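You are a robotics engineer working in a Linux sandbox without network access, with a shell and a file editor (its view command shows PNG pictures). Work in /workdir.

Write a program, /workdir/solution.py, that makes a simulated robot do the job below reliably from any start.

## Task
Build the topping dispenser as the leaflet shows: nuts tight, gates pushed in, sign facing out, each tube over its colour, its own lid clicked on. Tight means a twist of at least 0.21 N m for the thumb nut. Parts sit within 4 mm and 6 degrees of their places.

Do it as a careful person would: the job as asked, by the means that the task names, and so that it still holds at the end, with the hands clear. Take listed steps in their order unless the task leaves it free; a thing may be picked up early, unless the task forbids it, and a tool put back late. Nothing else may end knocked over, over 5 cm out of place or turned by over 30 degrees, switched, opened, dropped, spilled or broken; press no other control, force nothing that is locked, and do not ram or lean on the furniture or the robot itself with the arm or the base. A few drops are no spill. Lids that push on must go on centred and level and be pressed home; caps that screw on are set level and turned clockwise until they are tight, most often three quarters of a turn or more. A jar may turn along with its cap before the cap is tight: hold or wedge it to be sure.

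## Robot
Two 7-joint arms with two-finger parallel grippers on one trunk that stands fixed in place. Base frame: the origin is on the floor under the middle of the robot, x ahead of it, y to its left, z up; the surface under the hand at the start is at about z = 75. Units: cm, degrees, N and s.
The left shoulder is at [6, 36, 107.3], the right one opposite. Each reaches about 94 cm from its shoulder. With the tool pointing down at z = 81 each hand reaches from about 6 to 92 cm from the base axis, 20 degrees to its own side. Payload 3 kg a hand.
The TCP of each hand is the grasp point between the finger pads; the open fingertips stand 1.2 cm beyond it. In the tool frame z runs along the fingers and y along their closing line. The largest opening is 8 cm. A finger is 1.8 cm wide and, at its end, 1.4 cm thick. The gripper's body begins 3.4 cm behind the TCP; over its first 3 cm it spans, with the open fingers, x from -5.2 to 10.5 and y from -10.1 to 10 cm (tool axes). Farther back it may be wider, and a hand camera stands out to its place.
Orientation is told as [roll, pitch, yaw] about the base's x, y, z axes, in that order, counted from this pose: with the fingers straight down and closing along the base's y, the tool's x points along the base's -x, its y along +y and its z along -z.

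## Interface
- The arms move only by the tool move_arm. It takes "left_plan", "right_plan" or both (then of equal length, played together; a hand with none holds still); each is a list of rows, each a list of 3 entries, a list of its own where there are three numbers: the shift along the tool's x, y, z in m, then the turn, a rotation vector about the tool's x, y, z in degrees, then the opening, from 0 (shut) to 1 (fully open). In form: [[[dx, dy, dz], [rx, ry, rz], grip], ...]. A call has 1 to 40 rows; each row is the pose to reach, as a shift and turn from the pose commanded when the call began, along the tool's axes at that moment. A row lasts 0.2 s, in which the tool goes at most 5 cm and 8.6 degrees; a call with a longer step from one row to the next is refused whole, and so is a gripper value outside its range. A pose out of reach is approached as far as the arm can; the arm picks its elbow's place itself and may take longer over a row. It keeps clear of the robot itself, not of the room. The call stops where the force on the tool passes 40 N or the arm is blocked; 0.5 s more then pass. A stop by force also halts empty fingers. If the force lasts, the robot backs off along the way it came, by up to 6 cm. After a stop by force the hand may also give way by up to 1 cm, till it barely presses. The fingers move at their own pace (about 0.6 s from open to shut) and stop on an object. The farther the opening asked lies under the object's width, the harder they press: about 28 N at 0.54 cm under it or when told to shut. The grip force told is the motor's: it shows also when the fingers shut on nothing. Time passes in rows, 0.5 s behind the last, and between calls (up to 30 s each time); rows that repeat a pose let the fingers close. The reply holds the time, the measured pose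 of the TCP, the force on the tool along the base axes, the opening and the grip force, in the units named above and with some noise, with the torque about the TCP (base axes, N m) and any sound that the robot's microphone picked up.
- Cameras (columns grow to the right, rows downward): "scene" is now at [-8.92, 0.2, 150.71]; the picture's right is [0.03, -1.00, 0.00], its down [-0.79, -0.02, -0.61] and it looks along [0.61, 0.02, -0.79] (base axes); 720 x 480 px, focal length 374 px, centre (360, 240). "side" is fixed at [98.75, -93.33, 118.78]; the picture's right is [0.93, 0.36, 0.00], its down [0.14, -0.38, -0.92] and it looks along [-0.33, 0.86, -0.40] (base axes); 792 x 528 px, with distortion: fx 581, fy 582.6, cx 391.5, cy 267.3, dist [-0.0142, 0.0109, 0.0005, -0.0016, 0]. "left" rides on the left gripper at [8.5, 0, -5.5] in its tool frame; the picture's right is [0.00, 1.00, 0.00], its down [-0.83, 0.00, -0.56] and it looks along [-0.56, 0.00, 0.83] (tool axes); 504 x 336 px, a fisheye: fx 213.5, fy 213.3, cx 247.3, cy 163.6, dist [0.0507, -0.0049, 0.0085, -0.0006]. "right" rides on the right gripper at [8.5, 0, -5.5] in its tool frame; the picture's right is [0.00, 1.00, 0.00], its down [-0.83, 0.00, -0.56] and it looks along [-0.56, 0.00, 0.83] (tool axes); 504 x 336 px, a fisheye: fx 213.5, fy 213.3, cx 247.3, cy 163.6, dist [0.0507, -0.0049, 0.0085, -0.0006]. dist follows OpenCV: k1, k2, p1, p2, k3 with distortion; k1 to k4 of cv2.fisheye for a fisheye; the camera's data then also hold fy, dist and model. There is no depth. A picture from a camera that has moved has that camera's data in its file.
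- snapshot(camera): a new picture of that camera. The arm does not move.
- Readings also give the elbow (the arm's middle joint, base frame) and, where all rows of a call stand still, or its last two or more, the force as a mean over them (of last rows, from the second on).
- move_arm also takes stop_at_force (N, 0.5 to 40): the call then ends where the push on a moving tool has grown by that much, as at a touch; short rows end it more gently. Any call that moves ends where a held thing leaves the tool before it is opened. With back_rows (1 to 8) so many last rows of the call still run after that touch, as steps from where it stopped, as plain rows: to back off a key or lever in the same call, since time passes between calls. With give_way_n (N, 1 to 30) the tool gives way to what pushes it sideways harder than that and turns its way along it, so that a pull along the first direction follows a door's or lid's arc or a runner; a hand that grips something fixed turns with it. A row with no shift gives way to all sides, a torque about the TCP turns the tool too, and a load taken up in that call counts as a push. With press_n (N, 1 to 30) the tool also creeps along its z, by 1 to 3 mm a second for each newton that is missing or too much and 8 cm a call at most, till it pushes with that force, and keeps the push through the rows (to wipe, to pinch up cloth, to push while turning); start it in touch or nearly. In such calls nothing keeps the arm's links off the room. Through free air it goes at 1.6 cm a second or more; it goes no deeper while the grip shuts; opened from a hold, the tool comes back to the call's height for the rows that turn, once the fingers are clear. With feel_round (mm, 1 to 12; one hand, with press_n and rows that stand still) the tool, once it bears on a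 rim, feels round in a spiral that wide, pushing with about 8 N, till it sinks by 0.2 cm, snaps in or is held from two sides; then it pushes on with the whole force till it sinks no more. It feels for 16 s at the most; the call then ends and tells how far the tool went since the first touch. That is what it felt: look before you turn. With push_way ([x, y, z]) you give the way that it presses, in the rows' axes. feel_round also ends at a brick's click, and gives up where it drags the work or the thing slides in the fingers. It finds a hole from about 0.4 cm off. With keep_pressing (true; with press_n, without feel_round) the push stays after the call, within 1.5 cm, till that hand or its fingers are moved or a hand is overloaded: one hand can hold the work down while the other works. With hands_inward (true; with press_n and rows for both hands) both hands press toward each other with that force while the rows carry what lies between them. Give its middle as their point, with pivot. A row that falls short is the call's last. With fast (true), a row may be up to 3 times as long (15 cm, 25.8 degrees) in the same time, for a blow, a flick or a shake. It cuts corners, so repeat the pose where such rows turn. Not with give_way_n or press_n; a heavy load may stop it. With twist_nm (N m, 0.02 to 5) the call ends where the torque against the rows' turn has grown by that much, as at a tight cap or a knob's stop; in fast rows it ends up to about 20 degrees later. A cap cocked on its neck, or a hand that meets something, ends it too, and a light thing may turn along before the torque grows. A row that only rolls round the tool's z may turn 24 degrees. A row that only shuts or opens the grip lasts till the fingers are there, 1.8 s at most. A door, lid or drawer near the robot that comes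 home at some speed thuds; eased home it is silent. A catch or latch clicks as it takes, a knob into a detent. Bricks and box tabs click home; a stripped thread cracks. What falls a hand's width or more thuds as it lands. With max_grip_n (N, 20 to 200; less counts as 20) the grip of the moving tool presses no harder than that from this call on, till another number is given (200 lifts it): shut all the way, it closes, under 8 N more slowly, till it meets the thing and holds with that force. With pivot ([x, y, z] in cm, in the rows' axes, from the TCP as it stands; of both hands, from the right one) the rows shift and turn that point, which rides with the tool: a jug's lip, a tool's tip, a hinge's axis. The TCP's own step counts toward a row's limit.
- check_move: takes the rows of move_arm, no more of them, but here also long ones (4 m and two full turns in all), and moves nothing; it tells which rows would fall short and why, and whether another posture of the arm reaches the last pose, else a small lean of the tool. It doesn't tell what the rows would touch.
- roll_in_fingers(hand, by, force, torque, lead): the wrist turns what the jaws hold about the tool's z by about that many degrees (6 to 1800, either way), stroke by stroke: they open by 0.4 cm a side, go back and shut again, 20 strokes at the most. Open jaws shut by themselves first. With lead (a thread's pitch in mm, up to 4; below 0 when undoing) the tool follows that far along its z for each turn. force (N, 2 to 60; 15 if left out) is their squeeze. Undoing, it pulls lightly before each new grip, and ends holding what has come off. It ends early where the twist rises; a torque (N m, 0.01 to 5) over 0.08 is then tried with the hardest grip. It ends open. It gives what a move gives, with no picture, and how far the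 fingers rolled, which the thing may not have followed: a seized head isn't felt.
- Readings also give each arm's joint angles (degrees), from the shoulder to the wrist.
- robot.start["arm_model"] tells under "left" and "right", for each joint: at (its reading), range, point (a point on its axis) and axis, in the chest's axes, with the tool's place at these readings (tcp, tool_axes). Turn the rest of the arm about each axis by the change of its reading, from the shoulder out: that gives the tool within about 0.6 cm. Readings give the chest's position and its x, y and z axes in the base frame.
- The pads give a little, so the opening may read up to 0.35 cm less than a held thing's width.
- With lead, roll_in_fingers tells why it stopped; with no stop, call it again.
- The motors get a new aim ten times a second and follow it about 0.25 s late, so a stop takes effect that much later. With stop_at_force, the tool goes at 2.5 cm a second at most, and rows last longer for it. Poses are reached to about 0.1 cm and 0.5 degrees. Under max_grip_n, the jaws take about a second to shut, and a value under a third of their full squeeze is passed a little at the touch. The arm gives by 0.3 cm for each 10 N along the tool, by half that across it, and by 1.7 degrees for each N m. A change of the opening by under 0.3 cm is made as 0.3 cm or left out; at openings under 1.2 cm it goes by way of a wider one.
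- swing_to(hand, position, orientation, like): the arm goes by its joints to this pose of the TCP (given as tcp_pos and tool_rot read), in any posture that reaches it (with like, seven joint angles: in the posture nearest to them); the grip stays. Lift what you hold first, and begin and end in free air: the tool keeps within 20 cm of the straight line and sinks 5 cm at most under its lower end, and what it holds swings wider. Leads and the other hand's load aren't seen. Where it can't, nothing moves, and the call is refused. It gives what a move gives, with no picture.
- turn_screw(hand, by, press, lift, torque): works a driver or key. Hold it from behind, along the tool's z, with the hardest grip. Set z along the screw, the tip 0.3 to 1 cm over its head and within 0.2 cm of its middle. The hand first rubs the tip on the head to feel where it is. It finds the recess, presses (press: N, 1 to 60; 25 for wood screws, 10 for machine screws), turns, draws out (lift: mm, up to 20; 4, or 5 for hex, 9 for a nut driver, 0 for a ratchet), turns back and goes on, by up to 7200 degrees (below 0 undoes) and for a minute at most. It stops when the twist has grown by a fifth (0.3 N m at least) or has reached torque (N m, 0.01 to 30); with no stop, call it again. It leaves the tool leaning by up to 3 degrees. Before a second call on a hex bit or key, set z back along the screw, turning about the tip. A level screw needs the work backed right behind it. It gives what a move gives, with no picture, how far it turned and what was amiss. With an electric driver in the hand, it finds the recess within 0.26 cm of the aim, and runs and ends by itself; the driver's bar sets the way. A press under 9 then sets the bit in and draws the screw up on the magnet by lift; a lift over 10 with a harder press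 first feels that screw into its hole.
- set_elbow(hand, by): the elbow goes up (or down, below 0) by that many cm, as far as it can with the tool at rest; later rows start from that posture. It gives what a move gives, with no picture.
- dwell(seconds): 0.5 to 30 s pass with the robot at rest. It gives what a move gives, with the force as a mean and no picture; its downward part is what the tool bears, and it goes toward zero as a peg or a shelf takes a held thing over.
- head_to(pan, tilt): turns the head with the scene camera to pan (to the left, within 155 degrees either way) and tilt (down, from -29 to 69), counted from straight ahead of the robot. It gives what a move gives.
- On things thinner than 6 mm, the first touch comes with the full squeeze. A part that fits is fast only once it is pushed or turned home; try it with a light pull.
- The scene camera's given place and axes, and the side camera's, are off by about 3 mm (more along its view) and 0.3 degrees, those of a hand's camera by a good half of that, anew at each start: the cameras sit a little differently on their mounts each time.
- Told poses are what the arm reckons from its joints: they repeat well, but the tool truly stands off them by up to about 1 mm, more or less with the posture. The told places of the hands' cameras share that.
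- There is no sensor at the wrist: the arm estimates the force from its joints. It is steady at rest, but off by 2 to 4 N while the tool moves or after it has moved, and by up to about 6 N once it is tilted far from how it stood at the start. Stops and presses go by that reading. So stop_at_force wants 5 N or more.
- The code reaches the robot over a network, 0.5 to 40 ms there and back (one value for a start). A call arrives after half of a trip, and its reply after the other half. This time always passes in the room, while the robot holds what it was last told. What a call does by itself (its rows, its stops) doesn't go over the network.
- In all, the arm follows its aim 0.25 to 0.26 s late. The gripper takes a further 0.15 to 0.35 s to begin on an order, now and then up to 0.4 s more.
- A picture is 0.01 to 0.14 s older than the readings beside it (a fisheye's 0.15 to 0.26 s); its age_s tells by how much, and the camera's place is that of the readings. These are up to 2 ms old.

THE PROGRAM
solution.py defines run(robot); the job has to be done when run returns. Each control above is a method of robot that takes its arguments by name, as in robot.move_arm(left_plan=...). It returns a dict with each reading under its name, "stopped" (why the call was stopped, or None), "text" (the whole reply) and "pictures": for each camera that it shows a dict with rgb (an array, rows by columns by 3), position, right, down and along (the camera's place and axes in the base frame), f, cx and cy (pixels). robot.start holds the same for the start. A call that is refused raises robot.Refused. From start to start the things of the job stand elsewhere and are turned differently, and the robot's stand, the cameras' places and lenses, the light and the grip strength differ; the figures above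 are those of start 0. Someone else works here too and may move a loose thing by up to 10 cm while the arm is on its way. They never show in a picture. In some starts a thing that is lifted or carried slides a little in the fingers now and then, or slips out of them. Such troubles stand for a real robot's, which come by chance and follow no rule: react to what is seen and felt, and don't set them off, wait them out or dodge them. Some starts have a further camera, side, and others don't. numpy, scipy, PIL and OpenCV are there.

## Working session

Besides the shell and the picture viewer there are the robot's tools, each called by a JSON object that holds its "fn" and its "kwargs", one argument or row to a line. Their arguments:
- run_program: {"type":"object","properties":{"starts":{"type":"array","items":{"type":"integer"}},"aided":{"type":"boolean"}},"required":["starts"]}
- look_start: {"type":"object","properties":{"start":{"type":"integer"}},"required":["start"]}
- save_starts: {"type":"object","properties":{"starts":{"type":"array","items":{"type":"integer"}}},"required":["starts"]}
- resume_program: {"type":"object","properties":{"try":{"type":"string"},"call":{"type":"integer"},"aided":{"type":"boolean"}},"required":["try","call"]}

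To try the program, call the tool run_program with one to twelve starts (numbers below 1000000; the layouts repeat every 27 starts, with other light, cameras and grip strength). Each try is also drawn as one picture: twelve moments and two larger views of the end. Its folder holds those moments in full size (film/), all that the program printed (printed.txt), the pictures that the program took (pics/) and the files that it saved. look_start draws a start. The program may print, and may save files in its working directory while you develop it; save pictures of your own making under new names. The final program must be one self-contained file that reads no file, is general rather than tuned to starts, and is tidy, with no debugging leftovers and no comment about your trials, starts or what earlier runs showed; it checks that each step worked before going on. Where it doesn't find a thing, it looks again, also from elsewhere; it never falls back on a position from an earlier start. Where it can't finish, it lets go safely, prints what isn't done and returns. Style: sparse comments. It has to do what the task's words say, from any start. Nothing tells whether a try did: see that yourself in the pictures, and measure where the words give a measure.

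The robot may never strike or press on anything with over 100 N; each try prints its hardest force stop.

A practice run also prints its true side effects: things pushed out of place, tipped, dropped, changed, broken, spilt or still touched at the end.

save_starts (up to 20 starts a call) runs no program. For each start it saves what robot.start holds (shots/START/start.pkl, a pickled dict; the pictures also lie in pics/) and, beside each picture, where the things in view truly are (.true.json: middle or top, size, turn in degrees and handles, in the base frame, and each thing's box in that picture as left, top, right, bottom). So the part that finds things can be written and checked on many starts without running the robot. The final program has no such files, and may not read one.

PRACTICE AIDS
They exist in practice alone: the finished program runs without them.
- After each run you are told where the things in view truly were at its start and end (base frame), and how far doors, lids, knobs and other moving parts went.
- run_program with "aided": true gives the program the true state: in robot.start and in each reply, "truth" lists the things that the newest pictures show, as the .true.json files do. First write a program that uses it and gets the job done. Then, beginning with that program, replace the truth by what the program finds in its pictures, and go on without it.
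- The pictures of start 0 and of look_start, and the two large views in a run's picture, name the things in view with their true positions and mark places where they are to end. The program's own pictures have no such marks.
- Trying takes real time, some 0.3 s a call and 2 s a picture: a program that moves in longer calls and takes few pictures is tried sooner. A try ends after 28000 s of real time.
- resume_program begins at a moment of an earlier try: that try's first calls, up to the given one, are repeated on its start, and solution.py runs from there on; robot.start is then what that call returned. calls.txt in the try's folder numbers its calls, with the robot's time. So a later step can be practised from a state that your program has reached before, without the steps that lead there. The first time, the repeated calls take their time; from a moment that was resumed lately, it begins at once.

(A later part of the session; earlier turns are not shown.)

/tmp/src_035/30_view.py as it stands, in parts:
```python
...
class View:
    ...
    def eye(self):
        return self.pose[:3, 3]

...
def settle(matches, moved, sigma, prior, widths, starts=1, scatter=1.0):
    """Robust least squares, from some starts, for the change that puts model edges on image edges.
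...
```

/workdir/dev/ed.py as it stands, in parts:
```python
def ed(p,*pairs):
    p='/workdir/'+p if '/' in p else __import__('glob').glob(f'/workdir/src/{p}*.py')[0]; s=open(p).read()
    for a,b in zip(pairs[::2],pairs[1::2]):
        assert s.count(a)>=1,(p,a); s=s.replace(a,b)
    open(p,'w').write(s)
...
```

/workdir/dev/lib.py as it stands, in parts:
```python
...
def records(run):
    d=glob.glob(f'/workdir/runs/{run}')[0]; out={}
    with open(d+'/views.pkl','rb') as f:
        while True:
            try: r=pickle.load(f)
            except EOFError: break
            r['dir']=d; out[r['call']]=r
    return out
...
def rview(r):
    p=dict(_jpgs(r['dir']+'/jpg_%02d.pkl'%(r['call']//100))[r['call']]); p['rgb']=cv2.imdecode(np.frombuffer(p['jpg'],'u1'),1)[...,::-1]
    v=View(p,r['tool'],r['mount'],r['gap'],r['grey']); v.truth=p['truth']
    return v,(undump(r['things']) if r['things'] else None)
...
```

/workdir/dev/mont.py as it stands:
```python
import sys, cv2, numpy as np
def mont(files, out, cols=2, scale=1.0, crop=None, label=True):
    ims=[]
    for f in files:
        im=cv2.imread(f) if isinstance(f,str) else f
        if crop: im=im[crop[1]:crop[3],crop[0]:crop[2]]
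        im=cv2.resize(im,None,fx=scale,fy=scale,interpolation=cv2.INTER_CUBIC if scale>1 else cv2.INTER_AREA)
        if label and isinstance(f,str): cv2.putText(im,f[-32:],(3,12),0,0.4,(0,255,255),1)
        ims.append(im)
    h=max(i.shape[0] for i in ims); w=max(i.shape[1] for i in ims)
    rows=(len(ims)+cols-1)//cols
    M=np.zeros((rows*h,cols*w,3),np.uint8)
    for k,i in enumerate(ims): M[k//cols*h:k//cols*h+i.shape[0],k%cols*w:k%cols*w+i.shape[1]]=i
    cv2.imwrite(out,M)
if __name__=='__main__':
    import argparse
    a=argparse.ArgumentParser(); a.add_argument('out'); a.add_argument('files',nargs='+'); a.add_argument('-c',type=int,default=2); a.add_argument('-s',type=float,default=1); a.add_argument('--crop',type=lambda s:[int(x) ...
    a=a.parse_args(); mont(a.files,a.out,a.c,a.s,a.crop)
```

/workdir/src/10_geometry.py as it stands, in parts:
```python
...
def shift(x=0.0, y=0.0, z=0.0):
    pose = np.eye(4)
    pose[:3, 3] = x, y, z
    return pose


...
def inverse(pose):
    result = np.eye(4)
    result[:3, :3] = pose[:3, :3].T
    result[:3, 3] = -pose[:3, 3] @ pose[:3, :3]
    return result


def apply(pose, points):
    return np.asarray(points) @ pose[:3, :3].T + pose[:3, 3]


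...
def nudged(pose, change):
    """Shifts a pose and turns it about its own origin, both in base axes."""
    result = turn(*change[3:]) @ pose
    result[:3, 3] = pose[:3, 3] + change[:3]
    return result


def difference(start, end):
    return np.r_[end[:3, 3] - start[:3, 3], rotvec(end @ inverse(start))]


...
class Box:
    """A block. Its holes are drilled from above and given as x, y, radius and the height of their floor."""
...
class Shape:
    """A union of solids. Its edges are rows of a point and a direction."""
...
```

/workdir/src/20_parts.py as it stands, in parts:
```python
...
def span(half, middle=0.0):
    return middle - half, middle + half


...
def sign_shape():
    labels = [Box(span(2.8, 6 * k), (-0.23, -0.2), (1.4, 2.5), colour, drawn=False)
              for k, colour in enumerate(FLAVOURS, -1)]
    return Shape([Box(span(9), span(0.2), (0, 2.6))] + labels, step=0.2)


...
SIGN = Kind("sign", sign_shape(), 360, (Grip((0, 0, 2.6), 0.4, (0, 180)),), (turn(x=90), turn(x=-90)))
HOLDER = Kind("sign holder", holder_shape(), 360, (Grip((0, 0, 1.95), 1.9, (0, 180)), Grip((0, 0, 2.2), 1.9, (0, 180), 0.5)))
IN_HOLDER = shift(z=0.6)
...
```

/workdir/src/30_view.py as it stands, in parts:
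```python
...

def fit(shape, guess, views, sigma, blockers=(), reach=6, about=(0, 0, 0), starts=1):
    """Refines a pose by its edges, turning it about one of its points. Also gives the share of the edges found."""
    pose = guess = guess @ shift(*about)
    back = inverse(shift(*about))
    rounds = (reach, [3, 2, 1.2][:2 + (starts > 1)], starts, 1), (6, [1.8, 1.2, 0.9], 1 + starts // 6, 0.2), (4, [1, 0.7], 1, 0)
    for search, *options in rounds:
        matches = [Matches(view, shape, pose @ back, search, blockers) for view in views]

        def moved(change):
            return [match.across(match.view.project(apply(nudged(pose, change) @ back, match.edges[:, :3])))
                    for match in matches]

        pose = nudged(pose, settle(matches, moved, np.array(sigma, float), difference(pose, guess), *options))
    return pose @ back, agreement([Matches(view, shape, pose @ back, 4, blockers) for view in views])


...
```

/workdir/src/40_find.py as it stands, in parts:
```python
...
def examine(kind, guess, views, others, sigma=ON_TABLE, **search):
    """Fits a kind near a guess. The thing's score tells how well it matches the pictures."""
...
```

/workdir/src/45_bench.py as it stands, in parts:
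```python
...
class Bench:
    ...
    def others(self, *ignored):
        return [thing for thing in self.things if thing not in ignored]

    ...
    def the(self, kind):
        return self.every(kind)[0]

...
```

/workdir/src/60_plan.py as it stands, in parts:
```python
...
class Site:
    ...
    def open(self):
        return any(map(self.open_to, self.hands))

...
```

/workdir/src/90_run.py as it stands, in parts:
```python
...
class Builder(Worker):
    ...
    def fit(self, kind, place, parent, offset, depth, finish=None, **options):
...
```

```bash
cd /workdir && cat dev/lib.py | head -90; cat dev/ov.py; for s in 85 106 98 81 83; do echo == $s; sed -n '/STEP 3/,$p' runs/036_start$s/log.txt | grep -E "refit (sign |stand)|  sign|sticks|squeeze|TROUBLE|seated" | grep -v "sign holder" | cut -c1-170 | head -42; done
```

```text
import os; os.environ.update(OPENBLAS_NUM_THREADS="1")
import sys,glob,json,time; sys.path.insert(0,'/workdir/dev')
from cam import load
from mont import mont
for _f in sorted(glob.glob('/workdir/src/[0-9]*.py')): exec(compile(open(_f).read(),_f,'exec'))
exec(open('/workdir/dev/harness.py').read())
NAMES={'dispenser stand':STAND,'crumb tray':TRAY,'dispenser bridge':BRIDGE,'topping sign':SIGN,'topping cup':CUP,'valve body':VALVE,'slide gate':GATE,'chocolate chip tube':TUBE,'sprinkle tube':TUBE,'pistachio tube':TUBE}
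def truth(s):
    th=[]
    for f in sorted(glob.glob(f'/workdir/shots/{s}/pics/*.true.json')):
        for t in json.load(open(f))['things']:
            if not any(u['name']==t['name'] and u.get('centre')==t.get('centre') for u in th): th.append(t)
    return th
MOUNT=shift(8.5,0,-5.5)@turn(y=-34.2)@turn(z=90)
def fview(f,gap=8.):
    p=load(f); told=np.eye(4); told[:3]=np.column_stack([p[k] for k in("right","down","along","position")])
    m=shift(*([-.11,-.03,.03] if 'left' in f else [.04,.02,.06]))@MOUNT
    v=View(p,told@inverse(m),m,gap); v.name=f; return v
def sviews(s):
    vs=[fview(f) for f in sorted(glob.glob(f'/workdir/runs/008_start{s}/pics/*t.png')+glob.glob(f'/workdir/runs/01[01]_start{s}/pics/*t.png')) if '000_' not in f]
    for h in('left','right'):
        own=[v for v in vs if h in v.name]; align_with_fingertips(own); g=np.median([v.grey for v in own],0)
        for v in own: v.grey=g
    return vs
SS=(0,1,2,4,5,9,12,14,18,21,23,26)
def bench(s): return undump(pickle.load(open(f'/workdir/benches/{s}.pkl','rb')))
COL={'stand':(0,0,0),'crumb tray':(150,150,150),'bridge':(60,150,200),'cup':(200,200,200),'thumb nut':(40,40,40),'valve body':(200,120,80),'slide gate':(0,120,255),'tube':(160,60,160),'brown lid':(30,60,100),'pink lid':(180,130,255),'green lid':(40,170,40),'rack':(110,190,220),'leaflet':(215,235,215),'easel':(190,215,190),'table':(240,240,240),'wall':(100,100,100)}
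def plot(b,title='',k=3.6,ghosts=()):
    c=b.table.pose[:2,3]; W,H=int(128*k),int(86*k); im=np.full((H,W,3),255,'u1')
    px=lambda p:np.round(np.stack([W/2-(p[...,1]-c[1])*k,H/2-(p[...,0]-c[0])*k],-1)).astype('i4')
    for t in [b.table,b.wall]+b.every(EASEL_FOOT)+[t for t in b.things if t.kind is not EASEL_FOOT]:
        for h in t.kind.shape.hulls: cv2.fillConvexPoly(im,cv2.convexHull(px(apply(t.pose,h))),COL.get(t.kind.name,(0,0,220)))
        if t.kind is STAND: cv2.line(im,*map(tuple,px(apply(t.pose,[(-9,-5,0),(9,-5,0)])).tolist()),(255,255,255),1)
    for t in ghosts: cv2.polylines(im,[cv2.convexHull(px(apply(t.pose,t.kind.shape.hulls[0])))],True,(0,0,255))
    for y in(-36,36): cv2.circle(im,tuple(px(np.array([6,y])).tolist()),int(80*k),(255,180,180))
    cv2.putText(im,str(title),(20,18),0,.6,(0,0,255),2); return im
class FakeRobot:
    Refused=KeyError
    def __init__(s): s.start=pickle.load(open('/workdir/shots/0/start.pkl','rb'))
def offline(b):
    rig=Rig(FakeRobot()); rig.bench=b
    for h in rig.hands: rig.reply[h.name+'_tcp_pos']=h.rest[:3,3].tolist(); rig.reply[h.name+'_tool_rot']=[0,0,0]
    return rig,Planner(rig)
def records(run):
    d=glob.glob(f'/workdir/runs/{run}')[0]; out={}
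    with open(d+'/views.pkl','rb') as f:
        while True:
            try: r=pickle.load(f)
            except EOFError: break
            r['dir']=d; out[r['call']]=r
    return out
def unpickled(f):
    with open(f,'rb') as f:
        while True:
            try: yield pickle.load(f)
            except EOFError: return
@lru_cache(3)
def _jpgs(f): return dict(unpickled(f))
def rview(r):
    p=dict(_jpgs(r['dir']+'/jpg_%02d.pkl'%(r['call']//100))[r['call']]); p['rgb']=cv2.imdecode(np.frombuffer(p['jpg'],'u1'),1)[...,::-1]
    v=View(p,r['tool'],r['mount'],r['gap'],r['grey']); v.truth=p['truth']
    return v,(undump(r['things']) if r['things'] else None)
def grid(v,pose,axis,at,a0,a1,b0,b1,s,gamma=1.,tick=1.):
    i,j={'z':(0,1),'y':(0,2),'x':(1,2)}[axis]; a,b=np.meshgrid(np.arange(a0,a1,1/s),np.arange(b1,b0,-1/s)); Q=np.full(a.shape+(3,),float(at)); Q[...,i]=a; Q[...,j]=b
    im=cv2.remap(v.rgb[...,::-1].copy(),v.project(apply(pose,Q)).astype('f4'),None,cv2.INTER_CUBIC); im=(255*np.clip(im/255,0,1)**gamma).astype('u1')
    A,B=[np.arange(np.ceil(l/tick)*tick,h,tick) for l,h in((a0,a1),(b0,b1))]
    for a in A:
        for b in B: cv2.circle(im,(int(round((a-a0)*s)),int(round((b1-b)*s))),1,(0,0,255),-1)
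        cv2.putText(im,'%g'%a,(int((a-a0)*s)-4,10),0,0.35,(0,0,255))
    for b in B: cv2.putText(im,'%g'%b,(0,int((b1-b)*s)+3),0,0.35,(0,0,255))
    return im
def builder(f):
    b=Builder(FakeRobot()); st=pickle.load(open('/workdir/runs/'+f+'.pkl','rb')); restore(b,st)
    for h in b.rig.hands: b.rig.reply.update({h.name+'_tcp_pos':h.rest[:3,3].tolist(),h.name+'_tool_rot':[0,0,0],h.name+'_joint angles':h.posture(h.rest)[0]})
    b.rig.reply.update(st.get('reply',{})); return b
def why(S,n=6):
    """best near-misses of a site"""
    rig=S.rig; out=[]
    for p,g,h in itertools.product(PITCHES,S.grips,rig.hands):
        for y in g.yaws:
            for sy in S.turns:
                t=sy@tool_on_part(g,y,p)
                if lean_of(t)>S.most_lean+3 or h.slack(t)<-3: continue
                own=h.balls(t,g.width+g.play); r=rig.rooms(own,S.things); o=rig.other(h); ap=rig.rooms(np.vstack([coarse(own)+(0,0,z,0) for z in range(0,26,3)]),rig.bench.tall)
                m={'slack':h.slack(t)-.4,'slack12':h.slack(raised(t,12))-.4,'table':over_table(own)-.1,'self':rig.rooms(own,[S.part])[0]-.1,S.things[r.argmin()].kind.name:r.min()-.35,'arms':rig.arms_apart({h:raised(t,12),o:o.rest})-3,'app_'+rig.bench.tall[ap.argmin()].kind.name:ap.min()-.2}
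                out.append((-sum(min(v,0) for v in m.values()),'%s %s y%d p%d lean%.0f yaw%.0f '%(h.name,np.round(g.centre,1),y,p,lean_of(t),yaw_of(t))+' '.join('%s%.1f'%kv for kv in m.items() if kv[1]<0)))
    print(S.part.kind.name,P(S.part.pose),sum(o[0]==0 for o in out),'open'); [print('  ',o[1]) for o in sorted(out)[:n]]
exec(open('/workdir/dev/lib.py').read())
# ov.py run calls... [box=l,t,r,b] [s=2] [c=2] [raw=1]
o=dict(a.split('=') for a in sys.argv if '=' in a); R=records(sys.argv[1]); ims=[]
for c in [int(a) for a in sys.argv[2:] if '=' not in a]:
    c=min(R,key=lambda k:abs(k-c)); v,b=rview(R[c]); im=overlay(v,[] if 'raw' in o else [t for t in b.things if np.linalg.norm(t.centre-v.eye)<float(o.get('d',35))],int(o.get('s',2)),eval(o.get('box','None')),float(o.get('g',.7)))
    cv2.putText(im,str(c),(5,18),0,.6,(0,255,255),2); ims.append(im)
mont(ims,'/tmp/m.png',min(len(ims),int(o.get('c',2))))
== 85
[206 602s]   refit stand (46.62 15.35 74.92|99.2 t0.2) [ 0.01  0.09  0.   -0.    0.   -0.02] 0.65
[215 618s]   refit sign (68.44 9.92 75.60|-94.4 t0.0) [ 0.09 -0.02  0.    0.    0.    0.  ] 0.27
[237 649s]   refit stand (46.61 15.29 74.92|99.3 t0.2) [-0.01 -0.06  0.   -0.    0.    0.08] 0.64
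[259 692s]   refit stand (46.63 15.35 74.92|99.2 t0.2) [ 0.02  0.06  0.    0.   -0.   -0.09] 0.65
[266 706s]   refit sign (68.39 9.93 75.68|-94.5 t0.7) [ 0.01 -0.01  0.    0.   -0.   -0.  ] 0.26
[289 752s]   refit sign (64.60 13.12 75.60|82.0 t0.0) [-0.01  0.    0.   -0.   -0.   -0.02] 0.03
[295 766s]   refit sign (64.61 13.12 75.60|82.1 t0.0) [ 0. -0.  0.  0.  0.  0.] 0.28
[297 769s]   squeeze 0.50 0.07 [8.0, 7.97]
[298 770s]   squeeze 0.20 0.80 [8.0, 7.97]
[299 771s]   squeeze 0 2.40 [7.97, 7.94]
[300 772s]   squeeze -0.10 5.04 [7.94, 7.9]
[301 774s]   squeeze -0.20 9.31 [7.87, 7.87]
[305 783s]   refit stand (46.65 15.36 74.92|99.0 t0.2) [ 0.02  0.01  0.    0.   -0.   -0.14] 0.55
[305 783s]   refit sign (51.60 16.09 78.32|98.5 t0.2) [ 0.12 -0.03  0.    0.   -0.   -0.63] 0.51
[307 788s]   sign 0 0 0.18 18.41 [array([-3.6, 19. ,  2.2]), array([  3.1, -17.2,  -1. ])]
[309 791s]   refit stand (46.57 15.33 74.92|99.0 t0.2) [-0.08 -0.03  0.    0.   -0.   -0.07] 0.47
[309 792s]   sticks out [ 0.01  0.47 -0.   -0.   -0.   -0.1 ] 0.63
[313 798s]   seated [ 0.17  0.1   0.18 -0.64  3.89 -0.2 ] 0.66
== 106
[507 1543s]   refit stand (62.81 0.33 74.95|84.0 t0.1) [-0.01  0.    0.    0.    0.    0.03] 0.56
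[513 1554s]   refit sign (58.84 -29.57 75.60|93.0 t0.0) [ 0.07 -0.04  0.    0.    0.   -0.01] 0.00
[536 1620s]   refit sign (49.95 -10.86 75.60|113.8 t0.0) [ 0.   -0.02  0.   -0.    0.    0.02] 0.00
[541 1632s]   refit sign (49.94 -10.84 75.60|113.8 t0.0) [0. 0. 0. 0. 0. 0.] 0.40
[543 1634s]   squeeze 0.50 1.81 [7.98, 8.0]
[544 1634s]   squeeze 0.20 1.39 [7.98, 7.98]
[545 1636s]   squeeze 0 5.64 [7.9, 7.9]
[546 1637s]   squeeze -0.10 9.05 [7.82, 7.84]
[550 1650s]   refit stand (62.85 0.35 74.95|83.7 t0.1) [ 0.03  0.02  0.    0.    0.   -0.38] 0.55
[550 1650s]   refit sign (67.86 -0.15 78.34|83.8 t0.1) [ 0.17  0.04  0.   -0.   -0.   -0.23] 0.50
[552 1654s]   sign 0 0 0.18 11.13 [array([ 0.2, 10.4, -1.8]), array([  1.3, -12.1,  -0.1])]
[554 1657s]   refit stand (62.69 0.32 74.95|84.3 t0.1) [-0.16 -0.02  0.    0.   -0.    0.67] 0.60
[554 1657s]   sticks out [ 0.    0.21 -0.   -0.   -0.   -0.99] 0.57
[558 1662s]   seated [ 0.35 -0.01  0.04  0.77  5.61 -0.35] 0.70
== 98
[222 656s]   refit stand (45.13 3.63 75.00|119.0 t0.0) [ 0.01  0.04  0.    0.    0.   -0.  ] 0.65
[229 670s]   refit sign (58.27 28.89 75.60|-117.0 t0.0) [ 0.04 -0.01  0.    0.    0.    0.  ] 0.28
[253 712s]   refit sign (58.10 26.76 75.60|82.4 t0.0) [-0.01  0.    0.    0.    0.   -0.01] 0.04
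[258 726s]   refit sign (58.11 26.75 75.60|82.4 t0.0) [0. 0. 0. 0. 0. 0.] 0.38
[260 729s]   squeeze 0.50 1.18 [7.98, 8.01]
[261 730s]   squeeze 0.20 1.08 [7.98, 8.01]
[262 731s]   squeeze 0 3.46 [7.92, 7.95]
[263 732s]   squeeze -0.10 6.49 [7.86, 7.89]
[267 742s]   refit stand (45.19 3.68 75.00|118.8 t0.0) [ 0.06  0.05  0.    0.    0.   -0.21] 0.50
[267 742s]   refit sign (49.40 6.00 78.40|117.3 t0.0) [-0.02 -0.02  0.    0.    0.   -1.7 ] 0.50
[269 746s]   sign 0 0 1.23 3.79 [array([-1.4,  4.1, -0.8]), array([ 2.5, -2.4, -1.3])]
[272 750s]   refit stand (45.20 3.68 75.00|118.8 t0.0) [ 0.01 -0.    0.    0.    0.   -0.  ] 0.51
[272 750s]   refit sign (49.38 5.97 78.40|117.9 t0.0) [-0.1  -0.08  0.    0.    0.   -0.96] 0.51
[274 755s]   sign 0 0.12 0.11 7.48 [array([-3.5,  8.2, -1.1]), array([ 2.5, -5.6,  1. ])]
[276 758s]   refit stand (45.11 3.62 75.00|118.9 t0.0) [-0.09 -0.06  0.    0.    0.    0.12] 0.43
[276 759s]   sticks out [ 0.01  0.4   0.    0.    0.   -0.8 ] 0.59
[280 763s]   seated [ 0.27  0.11  0.11 -2.06  3.68  0.27] 0.66
== 81
[206 649s]   refit stand (62.05 -8.11 75.00|106.9 t0.0) [-0.01  0.04  0.    0.    0.   -0.04] 0.58
[213 663s]   refit sign (59.51 -32.00 75.60|108.5 t0.0) [ 0.07 -0.02  0.    0.    0.   -0.01] 0.03
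[239 705s]   refit sign (54.46 -27.02 75.60|98.1 t0.0) [ 0.   -0.01  0.   -0.    0.    0.01] 0.00
[244 719s]   refit sign (54.46 -27.01 75.60|98.1 t0.0) [ 0. -0.  0.  0.  0.  0.] 0.35
[246 721s]   squeeze 0.50 -1.38 [7.96, 7.99]
[247 722s]   squeeze 0.20 -0.46 [7.96, 7.99]
[248 723s]   squeeze 0 2.86 [7.92, 7.96]
[249 725s]   squeeze -0.10 6.17 [7.85, 7.88]
[253 743s]   refit stand (62.13 -8.11 75.00|107.2 t0.0) [0.08 0.   0.   0.   0.   0.26] 0.51
[253 743s]   refit sign (66.74 -6.87 78.40|110.0 t0.0) [ 0.01 -0.19  0.    0.    0.    3.05] 0.58
[255 746s]   sign 0 0 2.23 4.24 [array([-1.5,  5.1, -0.6]), array([-0.1, -3.3,  0.8])]
[258 751s]   refit stand (62.13 -8.09 75.00|107.1 t0.0) [ 0.01  0.02  0.    0.    0.   -0.06] 0.51
[258 751s]   refit sign (66.76 -6.85 78.40|109.9 t0.0) [-0.05 -0.19  0.    0.    0.    2.77] 0.60
[260 754s]   sign 0 0.12 2.22 3.67 [array([-0.8,  4.5,  0.4]), array([ 0.3, -2.8, -0.3])]
[263 758s]   refit stand (62.10 -8.10 75.00|107.1 t0.0) [-0.03 -0.01  0.    0.    0.    0.01] 0.51
[263 759s]   refit sign (66.58 -6.87 78.40|110.6 t0.0) [-0.24 -0.22  0.    0.    0.    3.46] 0.56
[265 761s]   sign 0 -0.12 2.15 4.42 [array([-1.9,  4.3,  1.6]), array([ 1.4, -4. ,  0.5])]
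[268 766s]   refit stand (62.13 -8.08 75.00|107.1 t0.0) [ 0.03  0.02  0.    0.    0.   -0.06] 0.51
[268 766s]   refit sign (66.62 -6.90 78.40|110.3 t0.0) [-0.17 -0.24  0.    0.    0.    3.14] 0.58
[270 769s]   sign 0.12 0 2.18 4.48 [array([-0.6,  4.9,  0.5]), array([ 1.1, -3.9,  0.1])]
[273 774s]   refit stand (62.11 -8.11 75.00|107.0 t0.0) [-0.02 -0.03  0.    0.    0.   -0.04] 0.52
[273 774s]   refit sign (66.54 -6.81 78.40|109.3 t0.0) [-0.27 -0.17  0.    0.    0.    2.22] 0.60
[275 778s]   sign -0.12 0 2.16 4.69 [array([-1.2,  5. ,  3.6]), array([ 0.3, -4.3,  2.1])]
[278 783s]   refit stand (62.12 -8.10 75.00|107.1 t0.0) [0.   0.01 0.   0.   0.   0.12] 0.51
[278 783s]   refit sign (66.64 -6.91 78.40|109.7 t0.0) [-0.16 -0.24  0.    0.    0.    2.64] 0.60
[280 786s]   sign 0.12 0.12 2.13 3.49 [array([0.6, 4. , 1.3]), array([-0.5, -3.5, -0.1])]
[283 791s]   refit stand (62.12 -8.08 75.00|107.1 t0.0) [ 0.    0.02  0.    0.    0.   -0.08] 0.50
[283 791s]   refit sign (66.76 -6.86 78.40|109.5 t0.0) [-0.04 -0.21  0.    0.    0.    2.31] 0.59
[285 794s]   sign 0.12 -0.12 2.14 5.11 [array([-1.1,  4.6,  3.1]), array([ 0.7, -5.5,  0.1])]
[288 799s]   refit stand (62.10 -8.10 75.00|107.1 t0.0) [-0.02 -0.03  0.    0.    0.   -0.01] 0.51
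[288 799s]   refit sign (66.70 -6.87 78.40|108.6 t0.0) [-0.11 -0.24  0.    0.    0.    1.56] 0.57
[290 802s]   sign -0.12 0.12 2.12 4.41 [array([-1.5,  4.4,  1.3]), array([ 1.6, -3.9,  0.8])]
[293 806s]   refit stand (62.13 -8.08 75.00|107.1 t0.0) [ 0.03  0.02  0.    0.    0.   -0.01] 0.52
[293 806s]   refit sign (66.71 -6.86 78.40|109.7 t0.0) [-0.07 -0.19  0.    0.    0.    2.68] 0.58
[295 809s]   sign -0.12 -0.12 1.95 4.79 [array([-0.6,  4. ,  1. ]), array([ 1.3, -5.4, -0.5])]
[299 823s]   refit sign (54.78 -27.05 77.40|97.4 t0.0) [ 0.29 -0.    0.    0.    0.   -0.62] 0.37
[301 827s]   sign 0 0 0.97 5.22 [array([-0.8,  6.2,  1.7]), array([-0.3, -4.3,  1.4])]
[304 832s]   refit sign (54.99 -27.04 77.40|97.6 t0.0) [ 0.47 -0.    0.    0.    0.   -0.97] 0.35
[306 836s]   sign 0 0.12 0.98 5.15 [array([-0.3,  5.8,  0.9]), array([ 2.3, -4.2,  1.6])]
[309 840s]   refit sign (54.94 -26.96 77.40|97.3 t0.0) [ 0.41  0.08  0.    0.    0.   -1.21] 0.36
[311 845s]   sign 0 -0.12 1.01 6.27 [array([0. , 7.6, 1.5]), array([-0.4, -5.2,  1. ])]
[314 849s]   refit sign (54.89 -26.83 77.40|97.8 t0.0) [ 0.34  0.22  0.    0.    0.   -0.85] 0.37
== 83
[161 488s]   refit stand (64.71 0.34 75.00|90.4 t0.0) [-0.   -0.04  0.    0.    0.   -0.01] 0.55
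[167 500s]   refit sign (74.23 -29.65 75.60|62.0 t0.0) [ 0.02  0.02  0.    0.    0.   -0.01] 0.04
[191 558s]   refit sign (33.78 -34.79 75.60|57.8 t0.0) [ 0.4  -0.23  0.   -0.   -0.    0.02] 0.16
[198 573s]   refit sign (33.38 -34.57 75.60|57.8 t0.0) [ 0. -0.  0.  0.  0.  0.] 0.23
[200 576s]   squeeze 0.50 -0.20 [7.99, 7.99]
[201 577s]   squeeze 0.20 0.59 [7.97, 7.99]
[202 578s]   squeeze 0 4.52 [7.91, 7.94]
[203 580s]   squeeze -0.10 7.32 [7.86, 7.86]
[208 599s]   refit stand (64.77 0.33 75.00|90.4 t0.0) [ 0.07 -0.01  0.    0.    0.   -0.07] 0.56
[208 599s]   refit sign (70.18 0.43 78.40|89.6 t0.0) [ 0.58  0.05  0.    0.    0.   -0.84] 0.60
[210 603s]   sign 0 0 1.28 5.88 [array([0.8, 5. , 0.1]), array([-1.1, -6.8, -0.5])]
[213 607s]   refit stand (64.81 0.33 75.00|90.6 t0.0) [ 0.04 -0.    0.    0.    0.    0.23] 0.56
[213 607s]   refit sign (70.16 0.39 78.40|89.4 t0.0) [ 0.49  0.02  0.    0.    0.   -0.92] 0.58
[215 611s]   sign 0 0.12 1.29 4.03 [array([ 0.1,  2.6, -0.9]), array([-1.2, -5.5, -2.2])]
[218 615s]   refit stand (64.82 0.35 75.00|90.3 t0.0) [ 0.01  0.01  0.    0.    0.   -0.24] 0.55
[218 615s]   refit sign (70.28 0.48 78.40|89.5 t0.0) [ 0.57  0.09  0.    0.    0.   -1.11] 0.55
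[220 619s]   sign 0 -0.12 1.23 3.08 [array([-1. ,  1.9, -1.8]), array([ 1.3, -4.2, -2.7])]
[223 623s]   refit stand (64.83 0.36 75.00|90.4 t0.0) [0.02 0.01 0.   0.   0.   0.01] 0.54
[223 623s]   refit sign (70.21 0.39 78.40|90.2 t0.0) [ 0.49  0.01  0.    0.    0.   -0.13] 0.59
[225 627s]   sign 0.12 0 1.22 4.00 [array([-1.1,  2.4, -2.3]), array([-1.2, -5.6,  0. ])]
[228 632s]   refit stand (64.80 0.35 75.00|90.3 t0.0) [-0.03 -0.    0.    0.    0.   -0.03] 0.57
[228 632s]   refit sign (70.08 0.40 78.40|89.5 t0.0) [ 0.35  0.02  0.    0.    0.   -0.84] 0.64
[230 636s]   sign -0.12 0 1.24 3.99 [array([-0.3,  2. , -0.9]), array([-1.1, -6. , -0.3])]
[233 641s]   refit stand (64.80 0.35 75.00|90.3 t0.0) [ 0.   -0.01  0.    0.    0.   -0.08] 0.56
[233 641s]   refit sign (70.08 0.41 78.40|89.8 t0.0) [ 0.37  0.03  0.    0.    0.   -0.53] 0.61
[235 645s]   sign 0.12 0.12 1.25 4.25 [array([-0.4,  3.7,  0. ]), array([-0.9, -4.8, -1.1])]
[238 649s]   refit stand (64.81 0.34 75.00|90.5 t0.0) [ 0.01 -0.01  0.    0.    0.    0.2 ] 0.56
[238 649s]   refit sign (70.18 0.44 78.40|89.2 t0.0) [ 0.47  0.07  0.    0.    0.   -1.1 ] 0.54
[240 653s]   sign 0.12 -0.12 1.26 4.33 [array([1.6, 3.6, 0.2]), array([ 0.6, -5.1,  0. ])]
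[243 657s]   refit stand (64.77 0.36 75.00|90.4 t0.0) [-0.05  0.02  0.    0.    0.   -0.07] 0.58
[243 657s]   refit sign (70.00 0.39 78.40|89.9 t0.0) [ 0.28  0.02  0.    0.    0.   -0.54] 0.62
[245 661s]   sign -0.12 0.12 1.21 3.05 [array([ 0.3,  1.6, -2.5]), array([ 0. , -4.5,  0.4])]
[248 665s]   refit stand (64.82 0.34 75.00|90.5 t0.0) [ 0.05 -0.02  0.    0.    0.    0.07] 0.57
[248 665s]   refit sign (69.99 0.43 78.40|90.0 t0.0) [ 0.32  0.04  0.    0.    0.   -0.41] 0.63
[250 669s]   sign -0.12 -0.12 1.24 4.51 [array([-1.1,  2.1, -0.1]), array([ 0.5, -6.9, -0.3])]
[255 688s]   refit sign (33.98 -34.81 77.40|56.3 t0.0) [ 0.33 -0.1   0.    0.    0.   -1.58] 0.52
[257 693s]   sign 0 0 0.19 16.89 [array([ 9.7, 13.5, -0.1]), array([ -7.3, -15.7,  -0.2])]
[259 696s]   sticks out [ 0.06  0.39  0.    0.    0.   -2.05] 0.59
[262 700s] TROUBLE the sign isn't in its clips
```

```bash
cd /workdir && python dev/ov.py 036_start85 294 295 304 305 308 309 s=2 c=2 box=60,20,440,300 raw=1 && python -c "
import cv2; print(cv2.imread('/tmp/m.png').shape)"
```

```text
(1680, 1520, 3)
```

View /tmp/m.png

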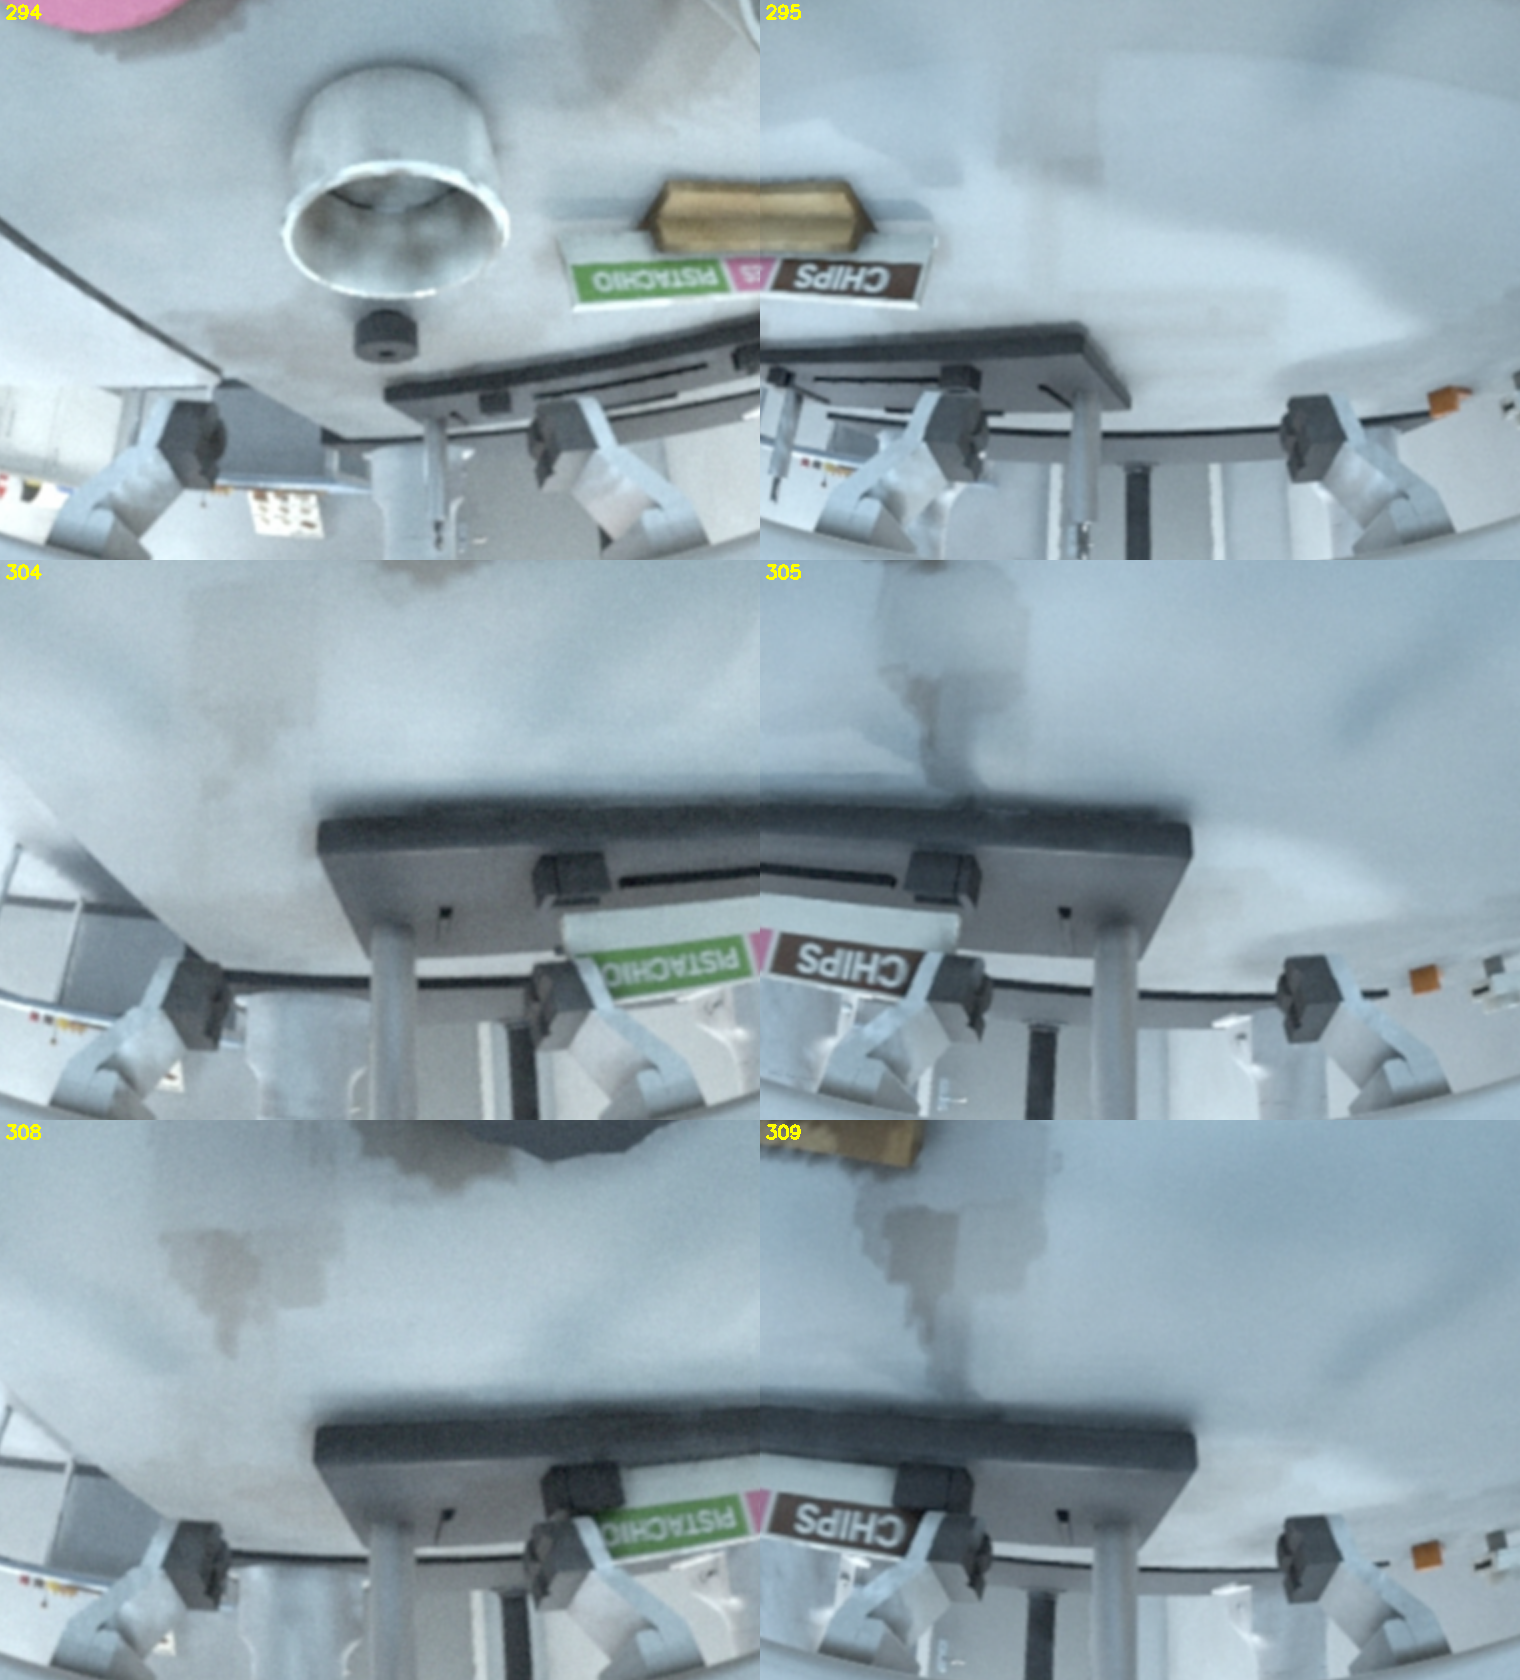

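```bash
cd /workdir && sed -n '/^class Shape/,$p' src/10_geometry.py; sed -n '/^def nudged/,/^def between/p' src/10_geometry.py; cat dev/ed.py
```

```text
class Shape:
    """A union of solids. Its edges are rows of a point and a direction."""

    def __init__(self, solids, lines=(), step=0.3):
        self.solids, self.lines, self.step = solids, list(lines), step

    def distance(self, points):
        return np.min([solid.distance(points) for solid in self.solids], axis=0)

    def hides(self, points, eye):
        return np.any([solid.hides(points, eye) for solid in self.solids], axis=0)

    @cached_property
    def creases(self):
        edges = np.vstack([edge for solid in self.solids if solid.drawn for edge in solid.edges(self.step)])
        first = np.cross(edges[:, 3:], np.where(np.abs(edges[:, 5:]) > 0.9, [1, 0, 0], UP))
        second = np.cross(edges[:, 3:], first)
        filled = sum(self.distance(edges[:, :3] + a * first + b * second) < 0
                     for a in (-0.04, 0.04) for b in (-0.02, 0.02))
        return np.vstack([edges[filled % 2 == 1]] + self.lines)

    def all_edges(self, eye):
        flanks = [edge for solid in self.solids if solid.drawn for edge in solid.flanks(eye, self.step)]
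        return np.vstack([self.creases] + flanks)

    def outline(self, eye):
        edges = self.all_edges(eye)
        return edges[~self.hides(edges[:, :3], eye)]

    @cached_property
    def skin(self):
        points = np.vstack([solid.skin(max(0.6, self.step)) for solid in self.solids])
        return points[self.distance(points) > -0.05]

    @cached_property
    def hulls(self):
        return [solid.skin(5) for solid in self.solids]

    @cached_property
    def paint(self):
        coats = [(solid.skin(2 * self.step), solid.colour) for solid in self.solids if solid.colour]
        points = np.vstack([points for points, _ in coats])
        colours = np.concatenate([[colour] * len(points) for points, colour in coats])
        outside = self.distance(points) > -0.01
        return points[outside], colours[outside]

    def painted(self, eye, count):
        """Some points of the surface (with an eye, those that it sees) and their colours."""
        points, colours = self.paint
        chosen = np.random.default_rng(0).permutation(len(points))[:count]
        if eye is not None:
            chosen = chosen[~self.hides(points[chosen], eye)]
        return points[chosen], colours[chosen]

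    @cached_property
    def centre(self):
        return (self.skin.min(0) + self.skin.max(0)) / 2

    @cached_property
    def radius(self):
        return np.linalg.norm(self.skin - self.centre, axis=1).max()


class Assembly(Shape):
    """Several shapes, each with its pose, as one."""

    def __init__(self, members):
        super().__init__([], step=members[0][0].step)
        self.members = members

    def distance(self, points):
        return np.min([shape.distance(apply(inverse(pose), points)) for shape, pose in self.members], axis=0)

    def hides(self, points, eye):
        return np.any([shape.hides(apply(inverse(pose), points), apply(inverse(pose), eye))
                       for shape, pose in self.members], axis=0)

    def all_edges(self, eye):
        groups = [(shape.all_edges(apply(inverse(pose), eye)), pose) for shape, pose in self.members]
        return np.vstack([np.c_[apply(pose, edges[:, :3]), edges[:, 3:] @ pose[:3, :3].T] for edges, pose in groups])

    @cached_property
    def skin(self):
        return np.vstack([apply(pose, shape.skin) for shape, pose in self.members])

    @cached_property
    def paint(self):
        return (np.vstack([apply(pose, shape.paint[0]) for shape, pose in self.members]),
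                np.concatenate([shape.paint[1] for shape, _ in self.members]))
def nudged(pose, change):
    """Shifts a pose and turns it about its own origin, both in base axes."""
    result = turn(*change[3:]) @ pose
    result[:3, 3] = pose[:3, 3] + change[:3]
    return result


def difference(start, end):
    return np.r_[end[:3, 3] - start[:3, 3], rotvec(end @ inverse(start))]


def apart(start, end):
    change = difference(start, end)
    return np.linalg.norm(change[:3]), np.linalg.norm(change[3:])


def between(start, end, step, turn_step, long_way=False):
def ed(p,*pairs):
    p='/workdir/'+p if '/' in p else __import__('glob').glob(f'/workdir/src/{p}*.py')[0]; s=open(p).read()
    for a,b in zip(pairs[::2],pairs[1::2]):
        assert s.count(a)>=1,(p,a); s=s.replace(a,b)
    open(p,'w').write(s)
def cut(p,a,b,new=''):
    p=__import__('glob').glob(f'/workdir/src/{p}*.py')[0]; s=open(p).read(); i=s.index(a); j=s.index(b,i+1) if b else len(s)
    open(p,'w').write(s[:i]+new+s[j:])
```

```bash
cd /workdir && cp -r src /tmp/src_ctx11 && python - <<'E'
exec(open('dev/ed.py').read())
ed('30','''def fit(shape, guess, views, sigma, blockers=(), reach=6, about=(0, 0, 0), starts=1):
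    """Refines a pose by its edges, turning it about one of its points. Also gives the share of the edges found."""
    pose = guess = guess @ shift(*about)
    back = inverse(shift(*about))''','''def fit(shape, guess, views, sigma, blockers=(), reach=6, about=(0, 0, 0), starts=1, own_axes=False):
    """Refines a pose by its edges, turning it about one of its points. Also gives the share of the edges found."""
    pose = guess = guess @ shift(*about)
    back, axes = inverse(shift(*about)), np.kron(np.eye(2), guess[:3, :3] if own_axes else np.eye(3))''',
'apply(nudged(pose, change) @ back, match.edges','apply(nudged(pose, axes @ change) @ back, match.edges',
'''pose = nudged(pose, settle(matches, moved, np.array(sigma, float), difference(pose, guess), *options))''',
'''pose = nudged(pose, axes @ settle(matches, moved, np.array(sigma, float), difference(pose, guess) @ axes, *options))''')
ed('20','''    return Shape([Box(span(9), span(0.2), (0, 2.6))] + labels, step=0.2)''',
'''    return Shape([Box(span(9), span(0.2), (0, 2.6)), Box(span(9), (0.19, 0.2), (1.4, 2.5), "grey", drawn=False), *labels],
                 step=0.2)''')
E
cat > /tmp/t1.py <<'E'
exec(open('/workdir/dev/lib.py').read())
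for s,c,h in ((85,289,295),(106,536,541),(98,253,258),(81,239,244),(83,191,198),(83,167,0),(85,215,0),(98,229,0),(81,213,0)):
    R=records(f'036_start{s}'); ks=[k for k in R if k<=c][-3:]
    vs=[rview(R[k])[0] for k in ks]; b=rview(R[ks[-1]])[1]
    hold=b.the(HOLDER); sign=b.the(SIGN); g=hold.pose@IN_HOLDER
    sets=[vs]+([vs+[rview(R[k])[0] for k in (h-1,h)]] if h else [])
    for V in sets:
        t=examine(SIGN,g,V,b.others(sign),(0.4,0.1,0,8,0,0.6),reach=15,starts=100,own_axes=True)
        print(s,ks,len(V),difference(np.eye(4),inverse(g)@t.pose),round(t.score,2), 'old',difference(np.eye(4),inverse(g)@sign.pose)[[0,1,5]])
    print('   eyes',[np.round(apply(inverse(g),v.eye)) for v in vs])
E
python /tmp/t1.py
```

```text
85 [285, 287, 289] 3 [ 0.26 -0.07  0.   -0.75  0.   -0.09] 0.47 old [-0.   -0.05 -0.09]
85 [285, 287, 289] 5 [ 0.35 -0.08  0.   -0.82  0.   -0.05] 0.44 old [-0.   -0.05 -0.09]
   eyes [array([ 2.,  8., 25.]), array([ 8.,  1., 25.]), array([-8.,  5., 25.])]
106 [532, 534, 536] 3 [ 0.02 -0.13  0.   -3.96  0.   -0.14] 0.48 old [ 0.05  0.03 -0.2 ]
106 [532, 534, 536] 5 [-0.06 -0.17 -0.   -4.64  0.   -0.07] 0.46 old [ 0.05  0.03 -0.2 ]
   eyes [array([-1.,  8., 25.]), array([ 8.,  4., 25.]), array([-8.,  2., 25.])]
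98 [249, 251, 253] 3 [ 0.04 -0.31  0.   -6.56  0.    0.26] 0.39 old [-0.   -0.02  0.27]
98 [249, 251, 253] 5 [-0.01 -0.33  0.   -6.99  0.01  0.25] 0.4 old [-0.   -0.02  0.27]
   eyes [array([ 0.,  9., 25.]), array([ 8.,  3., 25.]), array([-8.,  3., 25.])]
81 [235, 237, 239] 3 [ 0.03 -0.31  0.   -7.46 -0.    0.01] 0.38 old [0.04 0.03 0.05]
81 [235, 237, 239] 5 [-0.05 -0.13  0.   -3.56 -0.    0.  ] 0.46 old [0.04 0.03 0.05]
   eyes [array([-0.,  9., 25.]), array([ 8.,  4., 25.]), array([-8.,  2., 25.])]
83 [186, 188, 191] 3 [ 0.04 -0.09  0.    1.67  0.   -0.06] 0.4 old [-0.02  0.3  -0.11]
83 [186, 188, 191] 5 [-0.01  0.01  0.    5.24  0.   -0.04] 0.62 old [-0.02  0.3  -0.11]
   eyes [array([-5.,  7., 38.]), array([ 5.,  7., 38.]), array([-8., -2., 38.])]
83 [163, 165, 167] 3 [ 0.06  0.37  0.    1.65  0.   -0.13] 0.48 old [-0.02  0.3  -0.11]
   eyes [array([-5.,  8., 25.]), array([ 5.,  7., 25.]), array([-8., -1., 25.])]
85 [211, 213, 215] 3 [ 0.07  0.03  0.   -0.38  0.   -0.09] 0.31 old [-0.   -0.05 -0.09]
   eyes [array([-3., -8., 25.]), array([-9., -0., 25.]), array([ 7., -5., 25.])]
98 [225, 227, 229] 3 [-0.03  0.02  0.    0.09  0.    0.25] 0.38 old [-0.   -0.02  0.27]
   eyes [array([ 3., -8., 25.]), array([-7., -5., 25.]), array([ 9.,  0., 25.])]
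81 [209, 211, 213] 3 [-0.03 -0.09  0.   -1.52 -0.    0.02] 0.51 old [0.04 0.03 0.05]
   eyes [array([ 2.,  8., 25.]), array([ 8.,  1., 25.]), array([-7.,  5., 25.])]
```

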